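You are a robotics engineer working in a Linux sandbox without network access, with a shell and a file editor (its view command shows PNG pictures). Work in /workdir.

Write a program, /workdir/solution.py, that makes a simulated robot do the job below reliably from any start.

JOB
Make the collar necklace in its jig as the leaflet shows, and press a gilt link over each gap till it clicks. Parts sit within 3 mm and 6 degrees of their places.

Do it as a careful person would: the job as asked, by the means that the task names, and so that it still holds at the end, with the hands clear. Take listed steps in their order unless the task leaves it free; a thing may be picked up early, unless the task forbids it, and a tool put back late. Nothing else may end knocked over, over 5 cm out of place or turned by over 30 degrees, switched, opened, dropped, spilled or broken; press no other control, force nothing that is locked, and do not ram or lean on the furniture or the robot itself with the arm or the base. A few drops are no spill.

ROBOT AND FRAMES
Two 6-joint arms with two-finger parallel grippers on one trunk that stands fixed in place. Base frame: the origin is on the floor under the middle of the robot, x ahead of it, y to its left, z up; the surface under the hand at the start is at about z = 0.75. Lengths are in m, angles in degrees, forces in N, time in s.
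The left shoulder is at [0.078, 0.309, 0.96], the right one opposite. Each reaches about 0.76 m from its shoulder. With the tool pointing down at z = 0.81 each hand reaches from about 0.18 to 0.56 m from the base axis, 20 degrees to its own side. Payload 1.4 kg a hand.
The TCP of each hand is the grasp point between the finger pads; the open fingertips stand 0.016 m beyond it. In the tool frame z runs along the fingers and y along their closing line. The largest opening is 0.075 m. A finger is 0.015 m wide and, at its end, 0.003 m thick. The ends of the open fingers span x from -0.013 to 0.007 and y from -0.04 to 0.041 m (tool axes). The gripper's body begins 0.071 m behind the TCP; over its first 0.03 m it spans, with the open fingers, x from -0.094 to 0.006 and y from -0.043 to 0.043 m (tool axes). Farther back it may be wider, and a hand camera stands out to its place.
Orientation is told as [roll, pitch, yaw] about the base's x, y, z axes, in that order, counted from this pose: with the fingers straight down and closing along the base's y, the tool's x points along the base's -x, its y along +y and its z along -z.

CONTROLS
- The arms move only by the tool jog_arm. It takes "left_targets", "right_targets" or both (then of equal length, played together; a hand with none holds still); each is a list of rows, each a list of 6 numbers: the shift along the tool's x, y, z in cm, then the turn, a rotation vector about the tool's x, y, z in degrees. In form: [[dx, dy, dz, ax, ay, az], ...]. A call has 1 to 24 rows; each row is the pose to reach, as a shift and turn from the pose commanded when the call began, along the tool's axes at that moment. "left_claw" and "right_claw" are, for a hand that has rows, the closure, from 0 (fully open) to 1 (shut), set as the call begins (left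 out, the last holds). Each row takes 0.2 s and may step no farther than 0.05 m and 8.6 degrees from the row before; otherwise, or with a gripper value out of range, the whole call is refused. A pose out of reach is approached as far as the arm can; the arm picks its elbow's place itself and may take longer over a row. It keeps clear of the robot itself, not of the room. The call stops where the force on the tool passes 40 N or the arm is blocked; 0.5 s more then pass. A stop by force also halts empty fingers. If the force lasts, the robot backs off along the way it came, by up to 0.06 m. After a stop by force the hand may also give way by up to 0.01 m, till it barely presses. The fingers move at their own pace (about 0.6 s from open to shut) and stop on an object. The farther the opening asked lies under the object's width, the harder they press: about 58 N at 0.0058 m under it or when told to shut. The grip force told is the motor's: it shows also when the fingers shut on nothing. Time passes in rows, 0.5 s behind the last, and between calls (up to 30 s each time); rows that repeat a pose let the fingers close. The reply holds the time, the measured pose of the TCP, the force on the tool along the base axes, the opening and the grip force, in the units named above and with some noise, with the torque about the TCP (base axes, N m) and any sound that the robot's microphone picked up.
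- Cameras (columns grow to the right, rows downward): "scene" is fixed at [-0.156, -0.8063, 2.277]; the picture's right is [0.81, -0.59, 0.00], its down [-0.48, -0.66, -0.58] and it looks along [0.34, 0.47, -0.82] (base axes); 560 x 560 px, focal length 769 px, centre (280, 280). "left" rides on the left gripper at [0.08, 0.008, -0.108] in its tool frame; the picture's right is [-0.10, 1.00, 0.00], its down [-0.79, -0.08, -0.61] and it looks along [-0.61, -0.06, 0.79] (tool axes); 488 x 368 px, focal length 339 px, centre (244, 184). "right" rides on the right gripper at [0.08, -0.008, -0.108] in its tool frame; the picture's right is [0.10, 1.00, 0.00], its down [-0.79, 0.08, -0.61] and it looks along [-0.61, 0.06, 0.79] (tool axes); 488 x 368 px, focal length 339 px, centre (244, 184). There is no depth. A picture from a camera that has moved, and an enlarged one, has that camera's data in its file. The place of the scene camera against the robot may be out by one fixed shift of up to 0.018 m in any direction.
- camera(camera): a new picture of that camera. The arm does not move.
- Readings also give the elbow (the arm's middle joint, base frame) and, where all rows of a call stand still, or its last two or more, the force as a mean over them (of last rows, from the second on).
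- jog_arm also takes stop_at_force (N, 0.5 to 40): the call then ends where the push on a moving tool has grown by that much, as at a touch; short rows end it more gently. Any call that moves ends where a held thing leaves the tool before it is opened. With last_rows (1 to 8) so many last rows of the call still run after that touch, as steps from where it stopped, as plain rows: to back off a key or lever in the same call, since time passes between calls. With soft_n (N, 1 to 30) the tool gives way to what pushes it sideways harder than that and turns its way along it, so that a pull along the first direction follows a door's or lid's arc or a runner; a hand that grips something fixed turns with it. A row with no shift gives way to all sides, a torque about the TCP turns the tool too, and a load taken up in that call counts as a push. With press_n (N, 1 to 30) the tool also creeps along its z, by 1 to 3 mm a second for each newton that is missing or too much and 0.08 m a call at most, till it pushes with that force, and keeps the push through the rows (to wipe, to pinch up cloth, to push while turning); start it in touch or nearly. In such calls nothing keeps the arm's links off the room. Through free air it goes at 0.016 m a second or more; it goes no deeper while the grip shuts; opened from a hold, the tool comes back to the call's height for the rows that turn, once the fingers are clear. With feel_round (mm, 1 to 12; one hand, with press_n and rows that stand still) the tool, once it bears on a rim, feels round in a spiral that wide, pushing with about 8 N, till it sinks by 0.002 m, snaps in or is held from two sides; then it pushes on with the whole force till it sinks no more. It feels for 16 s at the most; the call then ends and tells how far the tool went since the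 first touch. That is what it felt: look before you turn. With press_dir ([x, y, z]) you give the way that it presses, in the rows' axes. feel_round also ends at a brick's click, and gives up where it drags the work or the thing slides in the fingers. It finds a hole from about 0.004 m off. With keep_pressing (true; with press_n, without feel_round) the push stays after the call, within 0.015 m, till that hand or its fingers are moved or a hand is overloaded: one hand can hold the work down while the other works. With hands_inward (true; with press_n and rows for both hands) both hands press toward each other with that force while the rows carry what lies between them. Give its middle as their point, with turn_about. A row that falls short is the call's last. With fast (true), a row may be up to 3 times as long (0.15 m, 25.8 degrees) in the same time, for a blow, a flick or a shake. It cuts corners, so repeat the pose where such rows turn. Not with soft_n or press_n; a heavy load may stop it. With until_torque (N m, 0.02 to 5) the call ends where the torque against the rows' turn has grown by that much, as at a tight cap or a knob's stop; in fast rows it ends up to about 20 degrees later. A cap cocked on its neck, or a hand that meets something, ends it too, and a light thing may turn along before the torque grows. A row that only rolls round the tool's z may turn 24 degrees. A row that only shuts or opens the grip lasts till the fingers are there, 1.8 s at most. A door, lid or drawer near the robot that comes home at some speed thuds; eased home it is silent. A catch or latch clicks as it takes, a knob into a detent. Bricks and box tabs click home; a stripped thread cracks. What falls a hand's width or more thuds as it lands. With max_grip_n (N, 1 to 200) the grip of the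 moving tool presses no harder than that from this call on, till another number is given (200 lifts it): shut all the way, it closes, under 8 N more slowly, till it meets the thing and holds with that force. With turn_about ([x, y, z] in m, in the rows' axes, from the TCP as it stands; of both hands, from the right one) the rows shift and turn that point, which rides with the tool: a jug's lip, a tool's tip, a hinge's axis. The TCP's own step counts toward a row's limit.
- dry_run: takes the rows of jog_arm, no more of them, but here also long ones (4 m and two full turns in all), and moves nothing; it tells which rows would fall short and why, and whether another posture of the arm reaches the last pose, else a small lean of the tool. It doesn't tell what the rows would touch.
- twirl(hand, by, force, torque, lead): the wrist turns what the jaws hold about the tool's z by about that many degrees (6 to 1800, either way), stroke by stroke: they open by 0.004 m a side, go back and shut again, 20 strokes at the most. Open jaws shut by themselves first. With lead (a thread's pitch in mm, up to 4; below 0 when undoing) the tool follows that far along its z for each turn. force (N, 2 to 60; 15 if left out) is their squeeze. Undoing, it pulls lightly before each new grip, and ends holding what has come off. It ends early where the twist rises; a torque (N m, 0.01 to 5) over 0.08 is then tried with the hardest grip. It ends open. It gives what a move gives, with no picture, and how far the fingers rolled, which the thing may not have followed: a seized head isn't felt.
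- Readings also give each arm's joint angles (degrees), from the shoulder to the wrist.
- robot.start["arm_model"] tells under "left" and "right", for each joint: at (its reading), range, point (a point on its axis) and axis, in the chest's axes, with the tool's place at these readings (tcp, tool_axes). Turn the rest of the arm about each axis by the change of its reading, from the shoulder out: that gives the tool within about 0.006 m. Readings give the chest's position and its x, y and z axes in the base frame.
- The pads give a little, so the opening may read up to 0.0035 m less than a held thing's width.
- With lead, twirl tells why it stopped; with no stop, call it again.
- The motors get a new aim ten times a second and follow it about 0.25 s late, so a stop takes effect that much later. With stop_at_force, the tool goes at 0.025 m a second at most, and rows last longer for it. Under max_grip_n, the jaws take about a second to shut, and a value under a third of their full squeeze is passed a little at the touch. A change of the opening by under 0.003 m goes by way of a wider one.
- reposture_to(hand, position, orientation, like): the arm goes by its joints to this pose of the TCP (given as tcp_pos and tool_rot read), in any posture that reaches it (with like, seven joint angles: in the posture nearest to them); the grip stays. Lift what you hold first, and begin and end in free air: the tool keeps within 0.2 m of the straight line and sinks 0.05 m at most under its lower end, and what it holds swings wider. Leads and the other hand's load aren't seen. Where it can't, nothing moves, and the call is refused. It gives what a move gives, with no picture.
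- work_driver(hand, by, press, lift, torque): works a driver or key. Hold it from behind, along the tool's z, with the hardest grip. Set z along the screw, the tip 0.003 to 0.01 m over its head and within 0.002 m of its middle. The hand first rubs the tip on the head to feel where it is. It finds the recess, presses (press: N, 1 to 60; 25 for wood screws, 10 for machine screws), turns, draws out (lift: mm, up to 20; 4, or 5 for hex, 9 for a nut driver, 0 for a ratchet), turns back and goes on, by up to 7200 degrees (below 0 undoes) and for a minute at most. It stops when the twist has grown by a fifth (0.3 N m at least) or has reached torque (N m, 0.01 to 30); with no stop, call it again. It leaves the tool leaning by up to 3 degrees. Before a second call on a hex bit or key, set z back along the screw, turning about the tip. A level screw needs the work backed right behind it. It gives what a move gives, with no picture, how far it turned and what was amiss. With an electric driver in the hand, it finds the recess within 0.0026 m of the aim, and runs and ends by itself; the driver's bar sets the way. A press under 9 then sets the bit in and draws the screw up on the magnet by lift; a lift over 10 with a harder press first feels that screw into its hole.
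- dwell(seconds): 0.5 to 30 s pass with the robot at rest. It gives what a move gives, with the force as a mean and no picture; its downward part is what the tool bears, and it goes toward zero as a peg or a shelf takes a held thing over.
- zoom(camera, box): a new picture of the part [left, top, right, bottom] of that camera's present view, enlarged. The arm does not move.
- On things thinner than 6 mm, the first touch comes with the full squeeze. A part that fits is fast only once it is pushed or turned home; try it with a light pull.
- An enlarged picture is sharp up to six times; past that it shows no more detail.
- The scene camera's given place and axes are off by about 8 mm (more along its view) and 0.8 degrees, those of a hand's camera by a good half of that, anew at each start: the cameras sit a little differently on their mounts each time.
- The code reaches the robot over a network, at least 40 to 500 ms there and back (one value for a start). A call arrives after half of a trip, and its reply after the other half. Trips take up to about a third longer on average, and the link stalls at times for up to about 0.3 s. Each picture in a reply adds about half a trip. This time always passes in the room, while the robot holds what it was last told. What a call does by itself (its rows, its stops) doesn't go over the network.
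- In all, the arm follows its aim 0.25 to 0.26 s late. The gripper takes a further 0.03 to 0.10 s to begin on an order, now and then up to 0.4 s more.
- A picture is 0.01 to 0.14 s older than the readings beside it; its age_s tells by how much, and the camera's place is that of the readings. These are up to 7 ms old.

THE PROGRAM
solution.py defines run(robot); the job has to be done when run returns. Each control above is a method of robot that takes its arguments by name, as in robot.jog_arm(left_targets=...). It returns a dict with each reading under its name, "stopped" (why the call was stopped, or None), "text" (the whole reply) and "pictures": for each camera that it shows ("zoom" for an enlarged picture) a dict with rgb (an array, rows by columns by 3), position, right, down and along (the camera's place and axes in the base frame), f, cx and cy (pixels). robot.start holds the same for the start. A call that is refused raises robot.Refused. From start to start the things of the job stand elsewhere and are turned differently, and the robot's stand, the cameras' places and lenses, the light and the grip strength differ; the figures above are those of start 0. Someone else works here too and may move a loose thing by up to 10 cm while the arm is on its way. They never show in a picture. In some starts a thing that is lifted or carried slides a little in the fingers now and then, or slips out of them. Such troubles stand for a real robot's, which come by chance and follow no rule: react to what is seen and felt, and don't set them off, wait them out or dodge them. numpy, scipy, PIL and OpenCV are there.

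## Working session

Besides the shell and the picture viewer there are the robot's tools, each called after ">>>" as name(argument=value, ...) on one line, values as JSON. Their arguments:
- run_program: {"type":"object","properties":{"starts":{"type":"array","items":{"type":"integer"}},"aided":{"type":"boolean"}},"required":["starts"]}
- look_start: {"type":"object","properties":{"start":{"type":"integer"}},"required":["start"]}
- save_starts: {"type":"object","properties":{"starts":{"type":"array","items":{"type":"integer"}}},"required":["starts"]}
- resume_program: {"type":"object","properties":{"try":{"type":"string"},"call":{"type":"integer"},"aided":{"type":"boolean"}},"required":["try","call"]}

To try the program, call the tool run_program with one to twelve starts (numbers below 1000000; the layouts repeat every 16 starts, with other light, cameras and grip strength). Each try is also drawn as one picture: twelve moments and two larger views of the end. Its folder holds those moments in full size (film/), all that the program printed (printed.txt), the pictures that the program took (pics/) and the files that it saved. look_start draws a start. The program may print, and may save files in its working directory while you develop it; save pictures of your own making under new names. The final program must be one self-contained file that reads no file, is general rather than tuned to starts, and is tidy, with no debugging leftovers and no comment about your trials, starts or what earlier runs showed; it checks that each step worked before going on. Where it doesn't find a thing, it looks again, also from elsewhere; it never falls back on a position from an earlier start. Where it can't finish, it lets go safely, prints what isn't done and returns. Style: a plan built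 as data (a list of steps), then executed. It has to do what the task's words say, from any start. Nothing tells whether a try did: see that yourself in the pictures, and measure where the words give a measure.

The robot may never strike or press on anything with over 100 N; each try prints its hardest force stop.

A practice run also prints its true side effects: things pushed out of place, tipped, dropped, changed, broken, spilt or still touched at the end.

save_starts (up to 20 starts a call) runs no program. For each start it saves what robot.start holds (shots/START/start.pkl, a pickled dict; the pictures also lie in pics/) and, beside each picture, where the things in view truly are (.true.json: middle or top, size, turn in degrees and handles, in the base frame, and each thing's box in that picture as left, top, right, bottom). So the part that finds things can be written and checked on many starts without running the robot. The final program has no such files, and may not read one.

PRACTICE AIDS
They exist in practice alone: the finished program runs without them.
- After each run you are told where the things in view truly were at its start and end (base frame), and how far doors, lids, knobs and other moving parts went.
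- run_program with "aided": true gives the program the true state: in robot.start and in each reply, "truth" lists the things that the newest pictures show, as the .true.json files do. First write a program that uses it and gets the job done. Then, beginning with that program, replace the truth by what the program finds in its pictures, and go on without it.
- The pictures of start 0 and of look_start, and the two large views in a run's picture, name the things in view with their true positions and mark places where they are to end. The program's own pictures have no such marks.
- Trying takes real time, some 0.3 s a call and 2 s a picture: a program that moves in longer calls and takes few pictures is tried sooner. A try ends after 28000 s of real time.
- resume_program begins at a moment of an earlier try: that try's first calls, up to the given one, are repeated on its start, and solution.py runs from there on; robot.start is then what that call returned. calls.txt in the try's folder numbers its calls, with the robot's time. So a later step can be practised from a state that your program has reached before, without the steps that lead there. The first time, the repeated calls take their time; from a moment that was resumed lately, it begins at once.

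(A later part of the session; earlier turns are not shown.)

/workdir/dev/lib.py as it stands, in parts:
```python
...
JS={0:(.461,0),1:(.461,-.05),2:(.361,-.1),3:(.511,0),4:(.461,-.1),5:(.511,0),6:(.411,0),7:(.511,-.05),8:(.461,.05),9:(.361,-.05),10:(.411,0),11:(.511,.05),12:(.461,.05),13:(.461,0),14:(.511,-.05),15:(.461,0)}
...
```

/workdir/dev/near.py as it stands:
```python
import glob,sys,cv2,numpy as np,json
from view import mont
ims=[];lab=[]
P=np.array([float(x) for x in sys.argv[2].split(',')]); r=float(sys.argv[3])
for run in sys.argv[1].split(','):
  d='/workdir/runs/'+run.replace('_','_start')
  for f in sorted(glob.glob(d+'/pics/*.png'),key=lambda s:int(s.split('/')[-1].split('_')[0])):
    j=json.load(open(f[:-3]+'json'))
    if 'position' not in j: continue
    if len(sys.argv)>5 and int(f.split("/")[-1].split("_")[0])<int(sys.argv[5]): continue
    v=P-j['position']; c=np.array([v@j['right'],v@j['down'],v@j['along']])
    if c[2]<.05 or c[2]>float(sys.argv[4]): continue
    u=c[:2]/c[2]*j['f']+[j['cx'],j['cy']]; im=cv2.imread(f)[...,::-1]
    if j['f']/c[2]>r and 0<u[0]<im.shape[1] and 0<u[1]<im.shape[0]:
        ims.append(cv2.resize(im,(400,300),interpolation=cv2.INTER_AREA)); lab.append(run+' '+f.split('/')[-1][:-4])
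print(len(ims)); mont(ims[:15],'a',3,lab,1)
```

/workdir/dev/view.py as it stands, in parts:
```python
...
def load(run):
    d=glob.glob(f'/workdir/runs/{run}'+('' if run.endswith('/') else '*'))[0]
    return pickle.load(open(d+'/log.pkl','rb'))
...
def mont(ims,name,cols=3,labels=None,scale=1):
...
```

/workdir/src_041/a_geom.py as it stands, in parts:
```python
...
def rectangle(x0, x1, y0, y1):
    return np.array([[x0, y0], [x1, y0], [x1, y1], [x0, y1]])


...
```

View /workdir/pics/a.png

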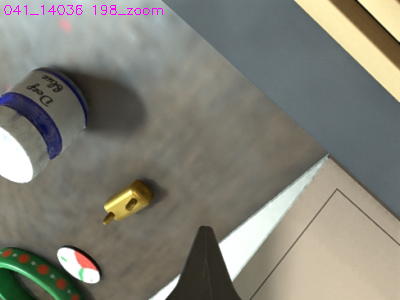

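```bash
cd /workdir/dev && python3 near.py 041_14036 0.706,-0.33,0.758 1200 0.6; cat restore.py; sed -n 640,790p ../solution.py; sed -n 1,12p ../runs/041_start14036/calls.txt | cut -c1-200; ls ../runs/041_start14036/pics | sort -n | tail -5
```

```text
12
def restore(blob, robot=None):
    s = pickle.loads(blob); job = Job.__new__(Job); arms = []
    for d in s['arms']:
        a = Arm.__new__(Arm); a.robot_place = None; a.pops = 0; a.__dict__.update(d); a.errors = Errors(*a.errors); a.robot = robot; arms.append(a)
    init = Arm.__init__; Arm.__init__ = lambda *a: None; Job.__init__(job, robot or type('R',(),{'Refused':KeyError})); Arm.__init__ = init
    job.left, job.right = job.arms = tuple(arms); job.parts = []
    for d in s['parts']:
        p = Part(d['kind'], d['pose']); p.__dict__.update(d); job.parts.append(p)
    job.active = {a.name: a for a in arms}.get(s['active'])
    job.ground = Relief.of_bench(arms[1].base @ inv(arms[1].told_base) if arms[1].robot_place is None else arms[1].robot_place)
    job.__dict__.update({k: v for k, v in s['rest'].items() if k != 'penalties'})
    return job
    def __init__(self, heights):
        self.grown = {0: heights}
        self.loose = []  # the places of the parts that a touch would upset

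    @classmethod
    def of_bench(cls, robot_place):
        heights = np.full(cls.CELLS, TABLE_Z, np.float32)
        relief = cls(heights)
        relief.add(rectangle(-0.175, 0.135, -0.37, 0.37), BOARD_Z)
        relief.add(circle(JIG_RADIUS, 60), JIG_Z)
        for quarter in range(4):
            stop = carried(turn(Z, quarter * np.pi / 2), level(rectangle(0.127, 0.135, -0.02, 0.02), 0))
            relief.add(stop[:, :2], RAIL_Z)
        for x, side in itertools.product(SLOT_XS, (-1, 1)):
            relief.add(rectangle(x + side * 0.003, x + side * 0.009, *SLOT_YS), RAIL_Z)
        for bearing in POCKETS:
            rim = cls.cells(widened(pocket_outline(bearing), 3 * MM))
            cv2.polylines(heights, [rim[:, ::-1].copy()], True, JIG_Z + RIM_HEIGHT)
        relief.add(rectangle(0.212, 0.45, -0.85, 0.85), 0.795)  # other people's things lie round the board
        relief.add(rectangle(0.255, 0.45, -0.85, 0.85), 0.86)
        for side, start in ((1, 0.44), (-1, 0.55)):
            relief.add(rectangle(-0.25, 0.45, side * start, side * 0.85), 0.82)
        for x in np.arange(0.137, 0.29, 0.002):  # the leaflet leans back
            relief.add(rectangle(x, 0.3, -0.185, 0.245), 0.765 + (x - 0.137) * 1.7)
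        for outline, height in ((rectangle(-0.2, 0.147, -0.47, 0.47), 0.898), (circle(0.13), 1.6),
                                (circle(0.08) + [0.06, 0.3], 1.1), (circle(0.08) + [0.06, -0.3], 1.1)):
            relief.add(carried(robot_place, level(outline, 0))[:, :2], height)
        return relief

    @classmethod
    def cells(cls, points):
        return ((points[..., :2] - cls.CORNER) / MM).round().clip(0, np.array(cls.CELLS) - 1).astype(np.int32)

    def add(self, outline, height):
        cells = self.cells(outline)
        low, high = cells.min(0), cells.max(0) + 1
        window = self.grown[0][low[X]:high[X], low[Y]:high[Y]]
        block = np.zeros_like(window)
        cv2.fillConvexPoly(block, cv2.convexHull((cells - low)[:, ::-1].copy()), float(height))
        np.maximum(window, block, out=window)

    def with_parts(self, parts, floor=0.0):
        relief = Relief(self.grown[0].clip(floor))
        for part in parts:
            if part.bearing is None:
                relief.loose.append(part.place)
            for solid in part.solids:
                relief.add(solid[:, :2], solid[:, Z].max())
        return relief

    def height(self, points, margin_mm=0):
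        """The highest thing within a margin of the points' places."""
        if margin_mm not in self.grown:
            disc = cv2.getStructuringElement(cv2.MORPH_ELLIPSE, (2 * margin_mm + 1,) * 2)
            self.grown[margin_mm] = cv2.dilate(self.grown[0], disc)
        cells = self.cells(points)
        return self.grown[margin_mm][cells[..., X], cells[..., Y]]

    def gap(self, points, margin_mm=0):
        return points[..., Z] - self.height(points, margin_mm)

    def hides(self, points, eye):
        """Which points cannot be seen from the eye."""
        path = points[:, None] + unit(eye - points)[:, None] * np.arange(1, 40)[:, None] * MM
        return (self.gap(path) < -1.2 * MM).any(1)

    def hides_in_pocket(self, points, eye):
        return self.hides(points, eye) | (points[:, Z] < JIG_Z + 2 * RIM_HEIGHT)


HAND_CORNERS = np.array([(-96, 0, -65), (-5.5, 0, 0), (6, 0, 0), (99, 0, -123)]) * MM  # of its side view


def hand_points(opening):
    """Points on the fingers, the palm and the camera, in the tip's frame."""
    ups = np.array([0, 3, 6, 10, 14, 19, 25, 36, 48, 65, 87]) * MM
    backs, fronts, thicks = (np.interp(ups, FINGER[:, 0], FINGER[:, k]) for k in (1, 2, 3))
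    fingers = [(x, side * (opening / 2 + y), -up) for up, back, front, thick in zip(ups, backs, fronts, thicks)
               for x in np.linspace(back, front, 3) for y in (0, max(thick, 3 * MM)) for side in (-1, 1)]
    camera = [(x, y, -up) for x, up in ((0.06, 0.1), (0.099, 0.123), (0.115, 0.145)) for y in (-0.032, 0, 0.032)]
    return np.array(fingers + camera)


def arm_points(joints):
    """Points round the forearm and the wrist, from the arm's own base."""
    _, fore, pitch, wrist, _, _ = arm_frames(joints)
    ring = level(circle(0.04, 8), 0)
    round_fore = np.vstack([ring + [-0.03, 0, z] for z in (0.12, 0.18, 0.24)])
    round_pitch = np.vstack([ring[:, [0, 2, 1]] + [0, y, 0] for y in (-0.04, 0.04)])
    round_wrist = np.vstack([ring + [0, 0, 0.08], ring + [0, 0, 0.04]]
                            + [ring[:, [2, 0, 1]] + [x, 0, 0] for x in (-0.095, -0.05, 0.035)])
    return np.concatenate([carried(fore, round_fore), carried(pitch, round_pitch), carried(wrist, round_wrist)], -2)


def hand_gap(relief, tips, opening, margin_mm):
    """How far the hand is from touching anything; points far from the tip are granted less."""
    points = hand_points(opening)
    return (relief.gap(carried(tips, points), margin_mm) - 0.035 * norm(points[:, [X, Z]], axis=1)).min(-1)


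# ------------------------------------------------------------------------------------------- grasps

# tip: the hand's pose in the part's frame; width: what the jaws close on; cost: how poor a hold it is.
Grasps = namedtuple('Grasps', 'tip width cost')
PAD_SPOTS = np.array([(0, 3, 0), (3.5, 2, 0.1), (-3, 2, 0.1), (2, 3.5, 0), (4, 1, 1)])  # x and depth in mm, cost


def grasps_across(frame, width, pitches, cost, spots=PAD_SPOTS):
    """Grasps that close along a frame's y at its origin; a negative pitch lowers the camera's side."""
    flip, pitch, spot = grid((0, np.pi), pitches, range(len(spots)))
    across, depth, extra = spots[spot].T
    tips = frame @ turn(Z, flip) @ turn(Y, np.pi + pitch * DEG) @ shift(-across * MM, 0, depth * MM)
    return Grasps(tips, np.full(len(tips), width), cost + extra)


def reaching_to(height, grasps):
    """The grasps, raised or lowered till the fingers end at a height of the part."""
    lowest = carried(grasps.tip, HAND_CORNERS[1:3])[..., Z].min(1)
    return grasps._replace(tip=shift(z=height - lowest) @ grasps.tip)


def between_pegs(grasps):
    """The grasps, shifted along the link till the finger passes midway between its pegs."""
    outline = carried(grasps.tip, along_edges(finger_solids(0)[0][[0, 2, 6, 4]], 0.5 * MM)[0])
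    passing = np.ma.masked_where(abs(outline[..., Y]) > 2.5 * MM, outline[..., X])
    return grasps._replace(tip=shift(-(passing.min(1) + passing.max(1)).filled(0) / 2) @ grasps.tip)


def together(families):
    return Grasps(*(np.concatenate(column) for column in zip(*families)))


def grasps_of(kind):
    shape, pitches = SHAPES[kind], np.arange(-70, 51, 5)
    if kind == 'link':
        round_about, either_side = np.arange(-180, 180, 5), turn(X, [np.pi / 2, -np.pi / 2])
        return together([grasps_across(turn(Z, np.pi / 2), shape.size[X], round_about, 0),
                         grasps_across(np.eye(4), shape.size[Y], round_about[::2], 2),
                         *(between_pegs(grasps_across(side, shape.size[Z], pitches[4:14], 3, PAD_SPOTS[:2]))
                           for side in either_side),
                         *(grasps_across(over_peg, shape.size[Z] + PEG_LENGTH, round_about[::2], 5, PAD_SPOTS[[0, 3]])
                           for over_peg in shift([-PEG_SPAN / 2, PEG_SPAN / 2], 0, -PEG_LENGTH / 2) @ either_side[0])])
    corner = shape.top[shape.top[:, X].argmax()]
    return together([*(reaching_to(z * MM, grasps_across(shift(x * MM), shape.size[Y], pitches, abs(x) / 10 + 2 * z,
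                                                         PAD_SPOTS[:1])) for x in (0, -7, 7) for z in (0, 1.5)),
                     grasps_across(shift(0, corner[Y], MM) @ turn(Z, np.pi / 2), shape.size[X], pitches[::2], 3)])


GRASPS = {kind: grasps_of(kind) for kind in SHAPES}
# Poses of the shut hand with its leading corner just over the middle of a link's back.
TAMPS = together([grasps_across(shift(z=LINK_SIZE[Z] / 2 + 3 * MM) @ turn(Z, yaw * DEG), 0.0, [pitch], -pitch / 5,
1 2.8 s jog_arm
2 5.6 s jog_arm
3 9.5 s jog_arm
4 9.5 s camera
5 9.7 s camera
6 14.6 s jog_arm
7 14.7 s camera
8 20.8 s jog_arm
9 23.0 s jog_arm
10 23.1 s camera
11 29.1 s jog_arm
12 30.5 s jog_arm
2935_zoom.png
2937_zoom.json
2937_zoom.png
2939_zoom.json
2939_zoom.png
```

View /workdir/pics/a.png

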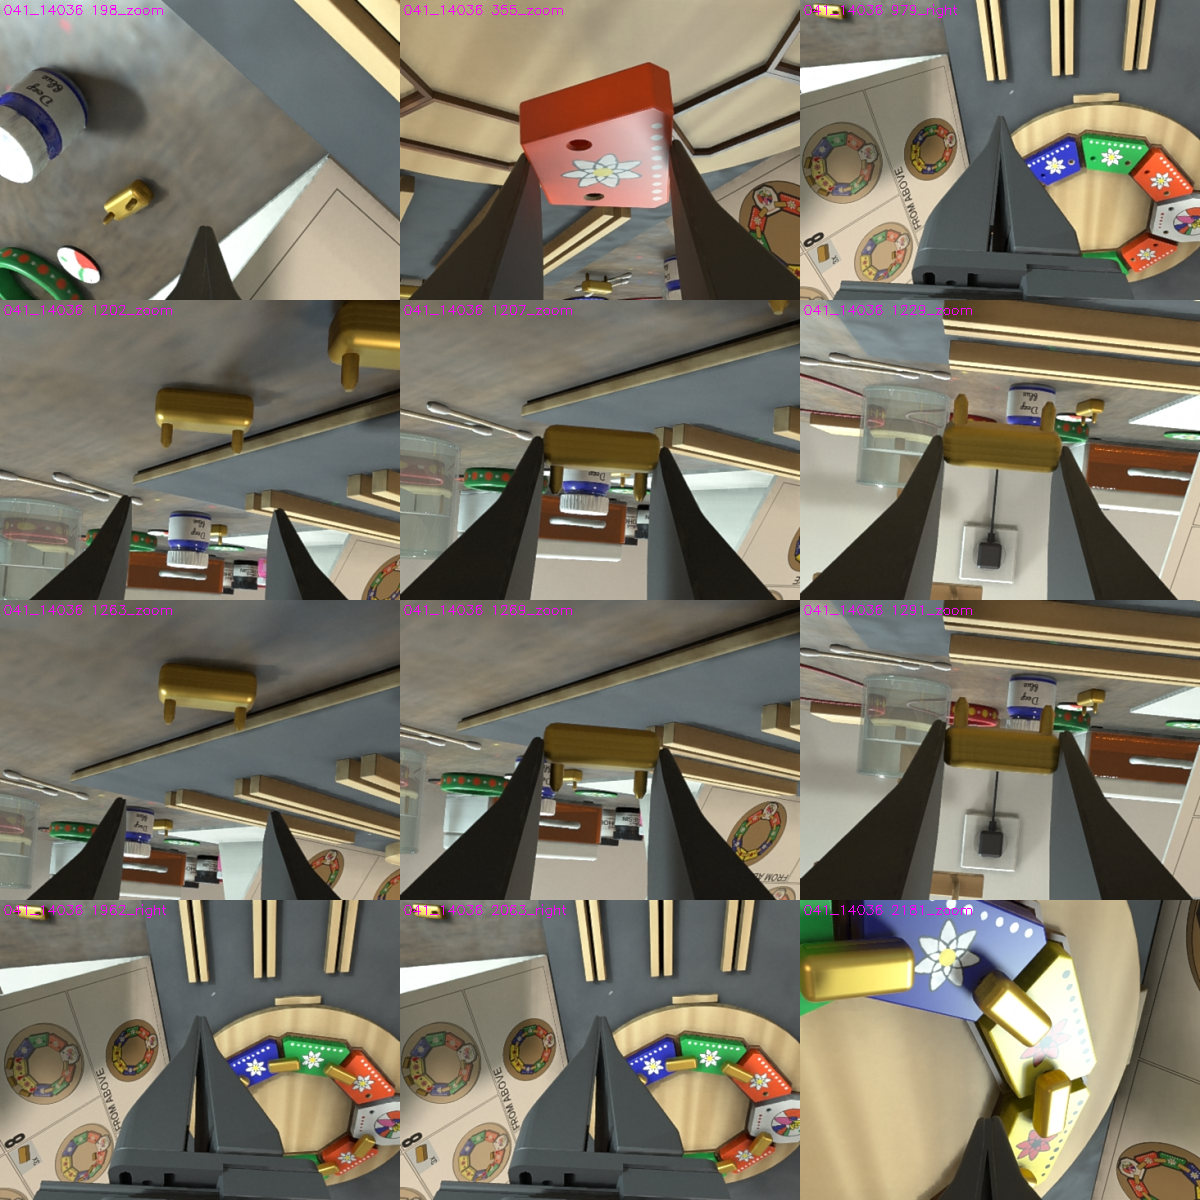

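```bash
cd /workdir && sed -n 225,640p solution.py
```

```text
RIMS, RIM_DIRECTIONS = rim_sections()
JIG = shift(z=JIG_Z)


# --------------------------------------------------------------------------------------- the robot

UPPER_ARM, FOREARM, FOREARM_BEND, WRIST_LINK, SHOULDER_OUT = 0.264, 0.25224, 13.76 * DEG, 0.07395, 0.02
TIP_FROM_TCP = shift(z=0.016)  # poses of the hand are those of the point between the fingers' ends
TIP_FROM_WRIST = shift(0.044, 0, 0.1823)
JOINT_LOW = np.array([-135, -60, 27, -82, -80, -114]) * DEG
JOINT_HIGH = np.array([135, 112, 165, 82, 80, 114]) * DEG
INWARD_SWING = 64 * DEG  # how far the robot lets an arm cross in front of its trunk
BEAM_MIDDLE, BEAM_SIZE = np.array([0, 0, 0.823]), np.array([0.296, 0.86, 0.045])  # it carries the shoulders
BEAM_FRONT, BEAM_TOP = 0.163, 0.86  # of its cover
BEAM_COVER = np.array(grid(np.linspace(0, BEAM_FRONT, 17), np.linspace(-0.43, 0.43, 87), (0.8, BEAM_TOP))).T
WIDEST = 0.075

# Sections of a finger in mm: height over its end, back edge, front edge, thickness.
FINGER = np.array([(0, -5.5, 6, 2.2), (25, -30.5, 6, 7.2), (48, -55, 6, 15.5), (65, -96, 6, 22),
                   (87, -96, 6, 24)]) * MM


def arm_frames(joints):
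    """Poses of upper arm, forearm, both wrist links, hand and tip, from the arm's own base."""
    q = np.moveaxis(joints, -1, 0)
    upper = turn(Z, q[0]) @ shift(SHOULDER_OUT) @ turn(Y, q[1])
    fore = upper @ shift(z=UPPER_ARM) @ turn(Y, q[2])
    pitch = fore @ shift(-FOREARM * np.sin(FOREARM_BEND), 0, FOREARM * np.cos(FOREARM_BEND)) @ turn(Y, q[3])
    wrist = pitch @ shift(z=WRIST_LINK) @ turn(X, q[4])
    hand = wrist @ turn(Z, q[5])
    return upper, fore, pitch, wrist, hand, hand @ TIP_FROM_WRIST


def arm_joints(tip, least_elbow=FOREARM_BEND):
    """The joint angles for poses of the tip; beyond the arm's reach, those that stretch it toward them."""
    x, y, z = np.moveaxis((tip @ inv(TIP_FROM_WRIST))[..., :3, 3], -1, 0)
    swing = np.arctan2(y, x)
    local = turn(Z, -swing) @ tip
    pitch = np.arctan2(local[..., 0, 2], local[..., 2, 2]) % (2 * np.pi)
    side = -np.arcsin(local[..., 1, 2].clip(-1, 1))
    rest = turn(X, -side) @ turn(Y, -pitch) @ local
    out, up = np.hypot(x, y) - SHOULDER_OUT - WRIST_LINK * np.sin(pitch), z - WRIST_LINK * np.cos(pitch)
    cosine = ((out ** 2 + up ** 2 - UPPER_ARM ** 2 - FOREARM ** 2) / (2 * UPPER_ARM * FOREARM)).clip(-1, 1)
    bend = np.maximum(np.arccos(cosine), least_elbow - FOREARM_BEND)
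    lift = np.arctan2(out, up) - np.arctan2(FOREARM * np.sin(bend), UPPER_ARM + FOREARM * np.cos(bend))
    elbow = bend + FOREARM_BEND
    roll = np.arctan2(rest[..., 1, 0], rest[..., 0, 0])
    return np.stack([swing, lift, elbow, pitch - lift - elbow, side, roll], -1)


def gravity_torques(joints):
    """Roughly what the arm's own weight puts on each joint but the first, in N m."""
    frames = arm_frames(joints)[:5]
    masses = ((1.47, (0, 0, 0.13)), (1.0, (-0.03, 0, 0.12)), (0.47, (0, 0, 0.06)), (0.4, (0, 0, 0)),
              (0.9, (0.009, 0, 0.071)))
    centres = [(mass, (frame @ shift(*centre))[..., :3, 3]) for frame, (mass, centre) in zip(frames, masses)]
    torques = []
    for index, (frame, axis) in enumerate(zip(frames, (Y, Y, Y, X, Z))):
        moment = sum(mass * (centre - frame[..., :3, 3]) for mass, centre in centres[index:])
        torques.append((np.cross(moment, [0, 0, -9.81]) * frame[..., :3, axis]).sum(-1))
    return np.stack(torques, -1)


def finger_solids(opening, pieces=len(FINGER) - 1):
    """Convex pieces of both fingers, from their ends up."""
    return [np.array([(x, side * (opening / 2 + 0.2 * MM + y), -up) for up, back, front, thick in FINGER[i:i + 2]
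                      for x in (back, front) for y in (0, thick)])
            for side in (-1, 1) for i in range(pieces)]


# ------------------------------------------------------------------------------------------ seeing

class Shot:
    """A hand camera's picture; pose has x to the picture's right, y down it and z along the view."""

    def __init__(self, picture, posture, tip, mount, opening, balance):
        self.rgb = cv2.GaussianBlur(np.float32(picture['rgb'] * balance), (0, 0), 0.6)
        self.focal, self.centre = picture['f'], np.array([picture['cx'], picture['cy']]) - 0.5
        self.posture, self.tip, self.pose, self.opening = posture, tip, tip @ mount, opening
        self.free = np.ones(self.rgb.shape[:2], np.float32)
        palm = np.array(grid((-0.02, 0.008), (-0.06, 0.06), (-0.085, -0.1))).T
        self.blank(*(carried(tip, solid) for solid in finger_solids(opening) + [palm]))

    def blank(self, *solids):
        """Marks what convex solids cover as not to be looked at."""
        for solid in solids:
            corners = cv2.convexHull(self.project(solid).clip(-1e4, 1e4).round().astype(np.int32))
            cv2.fillConvexPoly(self.free, corners, 0)
            cv2.polylines(self.free, [corners], True, 0, int(self.focal / 110) + 1)

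    def seen_from(self, frame):
        """The same picture, with the camera's pose told in another frame."""
        shot = copy.copy(self)
        shot.pose = inv(frame) @ self.pose
        return shot

    @property
    def eye(self):
        return self.pose[:3, 3]

    def project(self, points):
        seen = (points - self.eye) @ self.pose[:3, :3]
        return seen[..., :2] / np.maximum(seen[..., 2:], MM) * self.focal + self.centre

    def scale(self, point):
        """Pixels a metre, at a point's distance."""
        return self.focal / max((point - self.eye) @ self.pose[:3, 2], 0.05)

    def across(self, points, directions):
        """Unit vectors in the picture at right angles to edges through the points."""
        return unit(self.project(points + MM * directions) - self.project(points))[:, ::-1] * [1, -1]

    def sight_planes(self, pixels, normals):
        """Normals of the planes through the camera and through lines in the picture."""
        lean = (normals * (self.centre - pixels)).sum(1) / self.focal
        return unit(np.c_[normals, lean]) @ self.pose[:3, :3].T


def sample(image, pixels):
    pixels = np.float32(pixels)
    return cv2.remap(image, pixels[..., 0], pixels[..., 1], cv2.INTER_LINEAR)


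def warmth(rgb):
    """High on the jig's pale wood and low on its rims, with or without a sheen."""
    return (rgb[..., 1] - 0.88 * rgb[..., 2]).clip(0) + 8


def likeness(kind, rgb):
    """How much colours look like those of a kind of thing, from 0 to 1."""
    hue, saturation, value = np.moveaxis(cv2.cvtColor(rgb, cv2.COLOR_RGB2HSV), -1, 0)
    saturation = saturation * value / (value + 8)
    if kind == 'white':
        return ramp(rgb.min(-1), 95, 150) * ramp(saturation, 0.26, 0.14)
    if kind == 'finger':
        return ramp(value, 170, 110) * ramp(rgb[..., 0] - rgb[..., 2], 45, 20)
    if kind == 'link':
        saturation = (rgb[..., 1] - rgb[..., 2]) / (rgb[..., 1] + 8)
    middle, width, pale, full = {
        'red': (5, 14, 0.3, 0.5), 'green': (135, 28, 0.2, 0.4), 'blue': (238, 16, 0.25, 0.45),
        'yellow': (57, 12, 0.28, 0.48), 'link': (50, 17, 0.28, 0.46), 'wood': (35, 20, 0.1, 0.2)}[kind]
    return ramp(abs((hue - middle + 180) % 360 - 180), width + 7, width) * ramp(saturation, pale, full)


def patch_likeness(kind, rgb):
    """As likeness(), but gilt has to be redder than yellow paint."""
    redness = (rgb[..., 0] - rgb[..., 1]) / (np.ptp(rgb, axis=-1) + 1)
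    return likeness(kind, rgb) * (ramp(redness, 0.03, 0.2).clip(0.35) if kind == 'link' else 1)


def surface_likeness(kind, rgb):
    """As likeness(), but gilt may gleam, white may lie in shadow and paint may be paled by a sheen."""
    if kind == 'link':
        gleam = ramp(rgb[..., 1], 150, 190) * ramp(rgb @ [-2, 3, -1], 12, 30) * ramp(rgb @ [1, -1, 0], -15, -3)
        return np.maximum(patch_likeness(kind, rgb), 0.5 * gleam)
    if kind == 'white':
        return np.sqrt(ramp(rgb.min(-1), 45, 220)) * ramp(np.ptp(rgb, axis=-1) / (rgb.max(-1) + 8), 0.26, 0.14)
    if kind not in PAINTS:
        return likeness(kind, rgb)
    sheen = (rgb.min(-1, keepdims=True) - 90).clip(0) * (0.5 if kind == 'yellow' else 1)
    paled = np.maximum(likeness(kind, rgb - sheen), likeness('white', rgb) * (1 - likeness('wood', rgb)))
    return np.maximum(likeness(kind, rgb), paled)


def peak(scores, offsets):
    """For each row of scores: the offset of its highest value, between samples, and that value."""
    rows, best = np.arange(len(scores)), scores.argmax(1)
    inner = best.clip(1, len(offsets) - 2)
    before, top, after = (scores[rows, inner + k] for k in (-1, 0, 1))
    between = ((after - before) / np.maximum(4 * top - 2 * before - 2 * after, 1e-6)).clip(-0.5, 0.5)
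    return offsets[inner] + between * (offsets[1] - offsets[0]), top * (best == inner)


# points: on the model, in its own frame; planes: where the picture shows them; support: 0 to 1.
Edges = namedtuple('Edges', 'points planes support')
NO_EDGES = Edges(np.zeros((0, 3)), np.zeros((0, 3)), np.zeros(0))


class Fit(namedtuple('Fit', 'pose matched in_sight stiffness')):
    """A pose, with how many of the model's edge points the pictures bear out, of so many in sight."""

    @property
    def share(self):
        return self.matched / max(self.in_sight, 25)


def rim_edges(shot, pose, reach, hidden=None):
    """Finds the dark bands of the jig's rims within reach of where a pose of the jig puts them."""
    world = carried(pose, RIMS)
    pixels, normals = shot.project(world), shot.across(world[:, 0], RIM_DIRECTIONS @ pose[:3, :3].T)
    extent, rows = (pixels * normals[:, None]).sum(2), np.arange(len(RIMS))
    first, last = extent.argmin(1), extent.argmax(1)
    scale = shot.scale(pose[:3, 3])
    span, side = max(reach * scale, 2), max(0.7 * MM * scale, 0.8)
    offsets, step = np.arange(-span, span + 0.1, 0.5), normals[:, None]
    falls, usable = [], 1
    for corner, out in ((first, -side * step), (last, side * step)):
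        line = pixels[rows, corner][:, None] + offsets[:, None] * step
        beside, on = (warmth(sample(shot.rgb, line + way)) for way in (out, -out))
        falls.append((beside - on).clip(0) / beside.max(1, keepdims=True))
        usable = usable * likeness('wood', sample(shot.rgb, line + 2.5 * out)) * sample(shot.free, line)
    offset, strength = peak(2 * np.sqrt(falls[0] * falls[1]) * usable, offsets)
    middle = (pixels[rows, first] + pixels[rows, last]) / 2
    keep = sample(shot.free, middle[None])[0] > 0.99
    if hidden:
        keep &= ~hidden(world.mean(1), shot.eye)
    planes = shot.sight_planes(middle + offset[:, None] * normals, normals)
    return Edges((RIMS[rows, first] + RIMS[rows, last])[keep] / 2, planes[keep], ramp(strength, 0.1, 0.25)[keep])


def outline_probes(shot, shape, pose):
    """Points on a shape's outline and top edges, their outward ways in the picture, and which are creases."""
    solids = [carried(pose, solid) for solid in shape.solids]
    loops = [solid[cv2.convexHull(np.float32(shot.project(solid)), returnPoints=False)[:, 0]] for solid in solids]
    borders = [np.float32(shot.project(loop)) for loop in loops]
    probes = []
    for loop in loops + ([] if shape.top is None else [carried(pose, shape.top)]):
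        crease = len(probes) == len(loops)
        points, directions = along_edges(loop, 1.5 * MM)
        pixels, normals = shot.project(points), shot.across(points, directions)
        normals *= np.sign(((pixels - pixels.mean(0)) * normals).sum(1))[:, None]
        beyond = pixels + normals * 0.8 * MM * shot.scale(points[0])
        inside = np.array([any(cv2.pointPolygonTest(border, tuple(p), False) > 0 for border in borders)
                           for p in beyond])
        probes.append(np.c_[points, normals, inside][inside == crease])
    probes = np.vstack(probes)
    return probes[:, :3], probes[:, 3:5], probes[:, 5] > 0


def outline_edges(shot, pose, reach, kind, shape, hidden=None):
    """Finds the edges of a thing within reach of where a pose of it puts them."""
    points, normals, crease = outline_probes(shot, shape, pose)
    pixels, scale = shot.project(points), shot.scale(pose[:3, 3])
    keep = sample(shot.free, pixels[None])[0] > 0.99
    if hidden:
        keep &= ~hidden(points, shot.eye)
    if not keep.any():
        return NO_EDGES
    points, pixels, normals, crease = points[keep], pixels[keep], normals[keep], crease[keep]
    span, side = max(reach * scale, 1.5), max(0.7 * MM * scale, 1.5)
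    offsets, out = np.arange(-span, span + 0.1, 0.5), normals[:, None]
    line = pixels[:, None] + offsets[:, None] * out
    inner, outer = (sample(shot.rgb, line + way * out) for way in (-0.9, 0.9))
    within, without = (sum(surface_likeness(kind, sample(shot.rgb, line + way * k * side * out)) for k in (1, 2)) / 2
                       for way in (-1, 1))
    without = np.maximum(without, 0.8 * surface_likeness(kind, sample(shot.rgb, line + 4 * side * out)))
    contrast = norm(inner - outer, axis=2) / (norm(inner + outer, axis=2).mean(1, keepdims=True) / 2 + 30)
    brighter = (inner - outer).mean(2)
    lit = (brighter > 0) & (np.ptp(outer, axis=2) - np.ptp(inner, axis=2) < 0.2 * brighter)  # and not a white dot
    fitting = np.where(crease[:, None], within * lit, ramp(within - without, 0.05, 0.5))
    scores = contrast * fitting * (sample(shot.free, line + side * out) > 0.99)
    offset, strength = peak(scores * (1 - 0.5 * (offsets / span) ** 2), offsets)
    offset += 0.08 * MM * scale  # a thing darkens toward its rim, which makes it look smaller
    planes = shot.sight_planes(pixels + offset[:, None] * normals, normals)
    return Edges(carried(inv(pose), points), planes, ramp(strength, 0.03, 0.1))


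def refine(guess, doubt, shots, find_edges, reaches_mm):
    """Moves a pose until its model's edges lie on those in the shots; two shots may disagree a little."""
    pose, rift, sides = guess, np.zeros(3), np.arange(len(shots)) - (len(shots) - 1) / 2
    trust = np.r_[doubt, np.full(3, 0.4 * MM)] ** -2
    for reach in np.array(reaches_mm) * MM:
        found = [find_edges(shot, shift(*side * rift) @ pose, reach) for shot, side in zip(shots, sides)]
        points, planes, support = (np.concatenate(column) for column in zip(*found))
        wanted = np.concatenate([edges.planes @ shot.eye for edges, shot in zip(found, shots)])
        parting = planes * np.repeat(sides, [len(edges.points) for edges in found])[:, None]
        for _ in range(3):
            world = carried(pose, points)
            miss = wanted - (planes * world).sum(1) - parting @ rift
            slopes = np.c_[planes, np.cross(world - pose[:3, 3], planes), parting]
            weight = support / (1 + (2 * miss / reach) ** 2) ** 2 / (0.3 * MM + reach / 4) ** 2
            stiffness = slopes.T @ (slopes * weight[:, None]) + np.diag(trust)
            pull = slopes.T @ (weight * miss) + np.r_[motion_between(pose, guess), -rift] * trust
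            change = np.linalg.solve(stiffness, pull)
            pose, rift = nudged(pose, change), rift + change[6:]
    return Fit(pose, (support * ramp(abs(miss), reach, reach / 3)).sum(), len(points), stiffness[:6, :6])


NEAR, AROUND, FAR = (2.5, 2, 1.3, 1), (5, 4, 3, 2, 1.3, 1), (7, 5, 3, 2, 1.3, 1)  # how far edges are sought, in turn


def fit_part(kind, guess, doubt, shots, reaches_mm=AROUND, hidden=None):
    def find_edges(shot, pose, reach):
        return outline_edges(shot, pose, reach, kind, SHAPES[kind], hidden)
    return refine(guess, doubt, shots, find_edges, reaches_mm)


def search_jig(shot, near, radius, yaws):
    """Seeks the rims' pattern round a pose, allowing for a camera that is some degrees off."""
    cell, half = 3 * MM, 44
    size = int(0.012 * shot.scale(near[:3, 3])) | 1
    dark = cv2.morphologyEx(np.log(warmth(shot.rgb)), cv2.MORPH_BLACKHAT, np.ones((size, size), np.uint8))
    wood = cv2.erode(cv2.blur(likeness('wood', shot.rgb), (5, 5)), np.ones((5, 5), np.uint8))
    dark = cv2.GaussianBlur(dark.clip(0, 0.5) * wood * shot.free, (0, 0), 2)
    patterns = []
    for yaw in yaws:
        pattern = np.zeros((2 * half + 1,) * 2, np.float32)
        spots = (carried(turn(Z, yaw), RIMS.mean(1)) / cell).round().astype(int) + half
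        pattern[spots[:, X], spots[:, Y]] = 1
        patterns.append(cv2.GaussianBlur(pattern, (0, 0), 1) - cv2.GaussianBlur(pattern, (0, 0), 3))
    ticks = np.arange(-radius - half * cell, radius + half * cell, cell)
    plane = level(np.array(grid(ticks, ticks)).T, 0).reshape(len(ticks), len(ticks), 3)
    best, best_pose = -np.inf, near
    for rise, roll, pitch in itertools.product((-0.02, 0, 0.02), *[np.array([-6, -2, 2, 6]) * DEG] * 2):
        pose = near @ shift(z=rise) @ turn(X, roll) @ turn(Y, pitch)
        flat = sample(dark, shot.project(carried(pose, plane)))
        for yaw, pattern in zip(yaws, patterns):
            _, score, _, (column, row) = cv2.minMaxLoc(cv2.matchTemplate(flat, pattern, cv2.TM_CCORR))
            if score > best:
                best, best_pose = score, pose @ shift(ticks[row + half], ticks[column + half]) @ turn(Z, yaw)
    return refine(best_pose, spread(30, 10), [shot], rim_edges, (10, 8, 6, 4, 2.5, 1.5, 1.2))


def lying(kind, roll=0, rise=0):
    """A part's pose on the plane z = 0, rolled about its length and raised at one end by so many degrees."""
    pose = turn(Y, rise * DEG) @ turn(X, roll * DEG)
    return shift(z=-carried(pose, np.vstack(SHAPES[kind].solids))[:, Z].min()) @ pose


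def resting_ways(kind):
    """The ways a part can lie on a level surface, as groups of poses that differ in yaw only."""
    if kind != 'link':
        return np.split(turn(Z, np.arange(0, 360, 10) * DEG) @ lying(kind), 6 if kind == 'white' else 2)
    return [turn(Z, np.arange(0, 180, 12) * DEG) @ lying(kind, roll, rise)
            for roll, rise in ((0, 0), (90, 0), (-90, 0), (180, 0), (0, 90), (0, -90))]


def best_overlay(kind, poses, shots):
    """Of poses that differ in yaw only, the one whose outline covers the kind's colour best, shifted there."""
    shape, middle = SHAPES[kind], poses[0, :3, 3]
    moves = np.array(grid(np.arange(-18, 19, 1.5), np.arange(-18, 19, 1.5), np.arange(-9, 13, 3))).T * MM
    scores = np.zeros((len(poses), len(moves))) - abs(moves[:, Z]) / MM
    half = int(norm(shape.size) / 2 / MM) + 8
    for shot in shots:
        cell, centre = shot.scale(middle) * MM, shot.project(middle)
        spots = ((shot.project(middle + moves) - centre) / cell).round().astype(int)
        reach = abs(spots).max()
        pixels = centre + cell * np.dstack(np.meshgrid(*[np.arange(-reach - half, reach + half + 1)] * 2))
        evidence = (patch_likeness(kind, sample(shot.rgb, pixels)) - 0.4) * sample(shot.free, pixels)
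        for score, pose in zip(scores, poses):
            mask = np.zeros((2 * half + 1,) * 2, np.float32)
            for solid in [shape.top] if kind == 'white' else shape.solids:
                corners = (shot.project(carried(pose, solid)) - centre) / cell + half
                cv2.fillConvexPoly(mask, cv2.convexHull(corners.round().astype(np.int32)), 1)
            mask -= 0.3 * cv2.dilate(mask, np.ones((7, 7), np.uint8))
            match = cv2.matchTemplate(np.float32(evidence), mask, cv2.TM_CCORR)
            score += match[spots[:, 1] + reach, spots[:, 0] + reach]
    which, move = np.unravel_index(scores.argmax(), scores.shape)
    return shift(*moves[move]) @ poses[which]


def recognise(kind, spot, shots, relief):
    """The pose of a part that lies near a spot of a surface, whichever way up."""
    def fitted(guess, tilt):
        return fit_part(kind, guess, spread(8, (tilt, tilt, 10)), shots, hidden=relief.hides)

    def merit(fit):
        points = carried(fit.pose, np.vstack(SHAPES[kind].solids))
        sunk = (relief.height(points[:, None] + level(circle(3 * MM, 6), 0)).min(1) - points[:, Z]).max()
        afloat = relief.gap(points, 3).min()
        upturned = fit.pose[Z, Z] < -0.5 and fit.pose[Z, 3] > RAIL_Z  # it looks much like one with its pegs in a slot
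        doubt = 30 * ramp(sunk, 2 * MM, 7 * MM) + 10 * ramp(afloat, 3 * MM, 8 * MM) + 15 * upturned
        return fit.matched - 0.5 * fit.in_sight - doubt

    def leaned(fits, leans):
        return [fitted(nudged(fit.pose, np.r_[0, 0, 0, lean, 0]), 10) for fit in fits for lean in leans]

    flats = [fitted(best_overlay(kind, shift(*spot) @ poses, shots), 0.05) for poses in resting_ways(kind)]
    flats.sort(key=merit, reverse=True)
    flat, leaning = flats[0], max(leaned(flats, circle(12 * DEG, 4)), key=merit)
    if max(flat.share, leaning.share) < 0.85:
        leaning = max(leaning, *leaned(flats[:3], circle(22 * DEG, 8)), key=merit)
    uneven = np.ptp(relief.height(carried(leaning.pose, np.vstack(SHAPES[kind].solids)), 1)) > MM
    plainly = merit(leaning) > merit(flat) + (0.05 if uneven else 0.12) * flat.in_sight
    return leaning if plainly and abs(leaning.pose[Z, :3]).max() < np.cos((5 if uneven else 8) * DEG) else flat


def colour_share(kind, pose, shot, hidden):
    """How much of a part's middle shows its colour, give or take a little; None where it is out of sight."""
    size = SHAPES[kind].size
    points = carried(pose, level(circle(0.38, 24) * size[:2], 0 if kind == 'link' else size[Z] / 2))
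    pixels = shot.project(points + level(np.r_[[(0, 0)], circle(3 * MM, 6), circle(6 * MM)], 0)[:, None])
    seen = (sample(shot.free, pixels).min(0) > 0.99) & ~hidden(points, shot.eye)
    return surface_likeness(kind, sample(shot.rgb, pixels))[:, seen].mean(1).max() if seen.mean() > 0.7 else None


def likely_spots(kind, shots, relief, hints):
    """Places where the shots show a patch of a part's colour and size, the likeliest first."""
    cell = 2 * MM
    xs, ys = np.arange(-0.22, 0.26, cell), np.arange(-0.58, 0.58, cell)
    plane = level(np.array(grid(xs, ys)).T, RAIL_Z).reshape(len(xs), len(ys), 3)
    blur = np.sqrt(SHAPES[kind].size[:2].prod()) / cell / 3
    total, views = 0, 0
    for shot in shots:
        pixels = shot.project(plane).clip(-1e4, 1e4)
        steep = ramp(unit(shot.eye - plane)[..., Z], 0.45, 0.8)
        patches = steep * sample(np.float32(patch_likeness(kind, shot.rgb) * shot.free), pixels)
        total += (cv2.GaussianBlur(patches, (0, 0), blur) - 1.2 * cv2.GaussianBlur(patches, (0, 0), 2.5 * blur)).clip(0)
        views += steep * sample(shot.free, pixels)
    scores = np.float32(total / np.maximum(cv2.GaussianBlur(views, (0, 0), blur), 0.5))
    peaks = (scores == cv2.dilate(scores, np.ones((11, 11), np.uint8))) & (scores > 0.08)
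    peaks &= (relief.height(plane) < 0.79) & (plane[..., X] > xs[1])
    for hint in hints:
        scores += 0.2 * ramp(norm(plane[..., :2] - hint, axis=2), 0.1, 0.02)
    return plane[peaks][np.argsort(-scores[peaks])]


# --------------------------------------------------------------------------------------- obstacles

class Relief:
    """The height of everything on the table, in cells of a millimetre."""
    CORNER, CELLS = np.array([-0.7, -0.85]), (1150, 1700)

    def __init__(self, heights):
```

```bash
cd /workdir/dev && cat > t100.py <<'E'
from lib import *
import json
ims=[];lab=[]
for s in (10000,11009,12018,13027,14036,15045):
    d=f'/workdir/runs/041_start{s}/pics/'
    f=sorted(glob.glob(d+'*scene.png'))[0]
    j=json.load(open(f[:-3]+'json')); im=cv2.imread(f)[...,::-1]
    jx,jy=JS[s%16]
    x,y=np.meshgrid(np.arange(.45,-.3,-.002),np.arange(.62,-.62,-.002),indexing='ij')
    P=np.stack([x+jx,y+jy,0*x+.75],-1)-j['position']
    c=P@np.array([j['right'],j['down'],j['along']]).T
    u=(c[...,:2]/c[...,2:]*j['f']+[j['cx'],j['cy']]).astype(np.float32)
    o=cv2.remap(np.ascontiguousarray(im),u,None,cv2.INTER_CUBIC)
    px=lambda x,y:(int((.62-y)/.002),int((.45-x)/.002))
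    cv2.rectangle(o,px(.212,.44),px(-.25,-.55),(255,0,0))
    ims.append(o);lab.append(str(s))
mont(ims,'a',2,lab,1)
E
python3 t100.py
```

```text
(no output)
```

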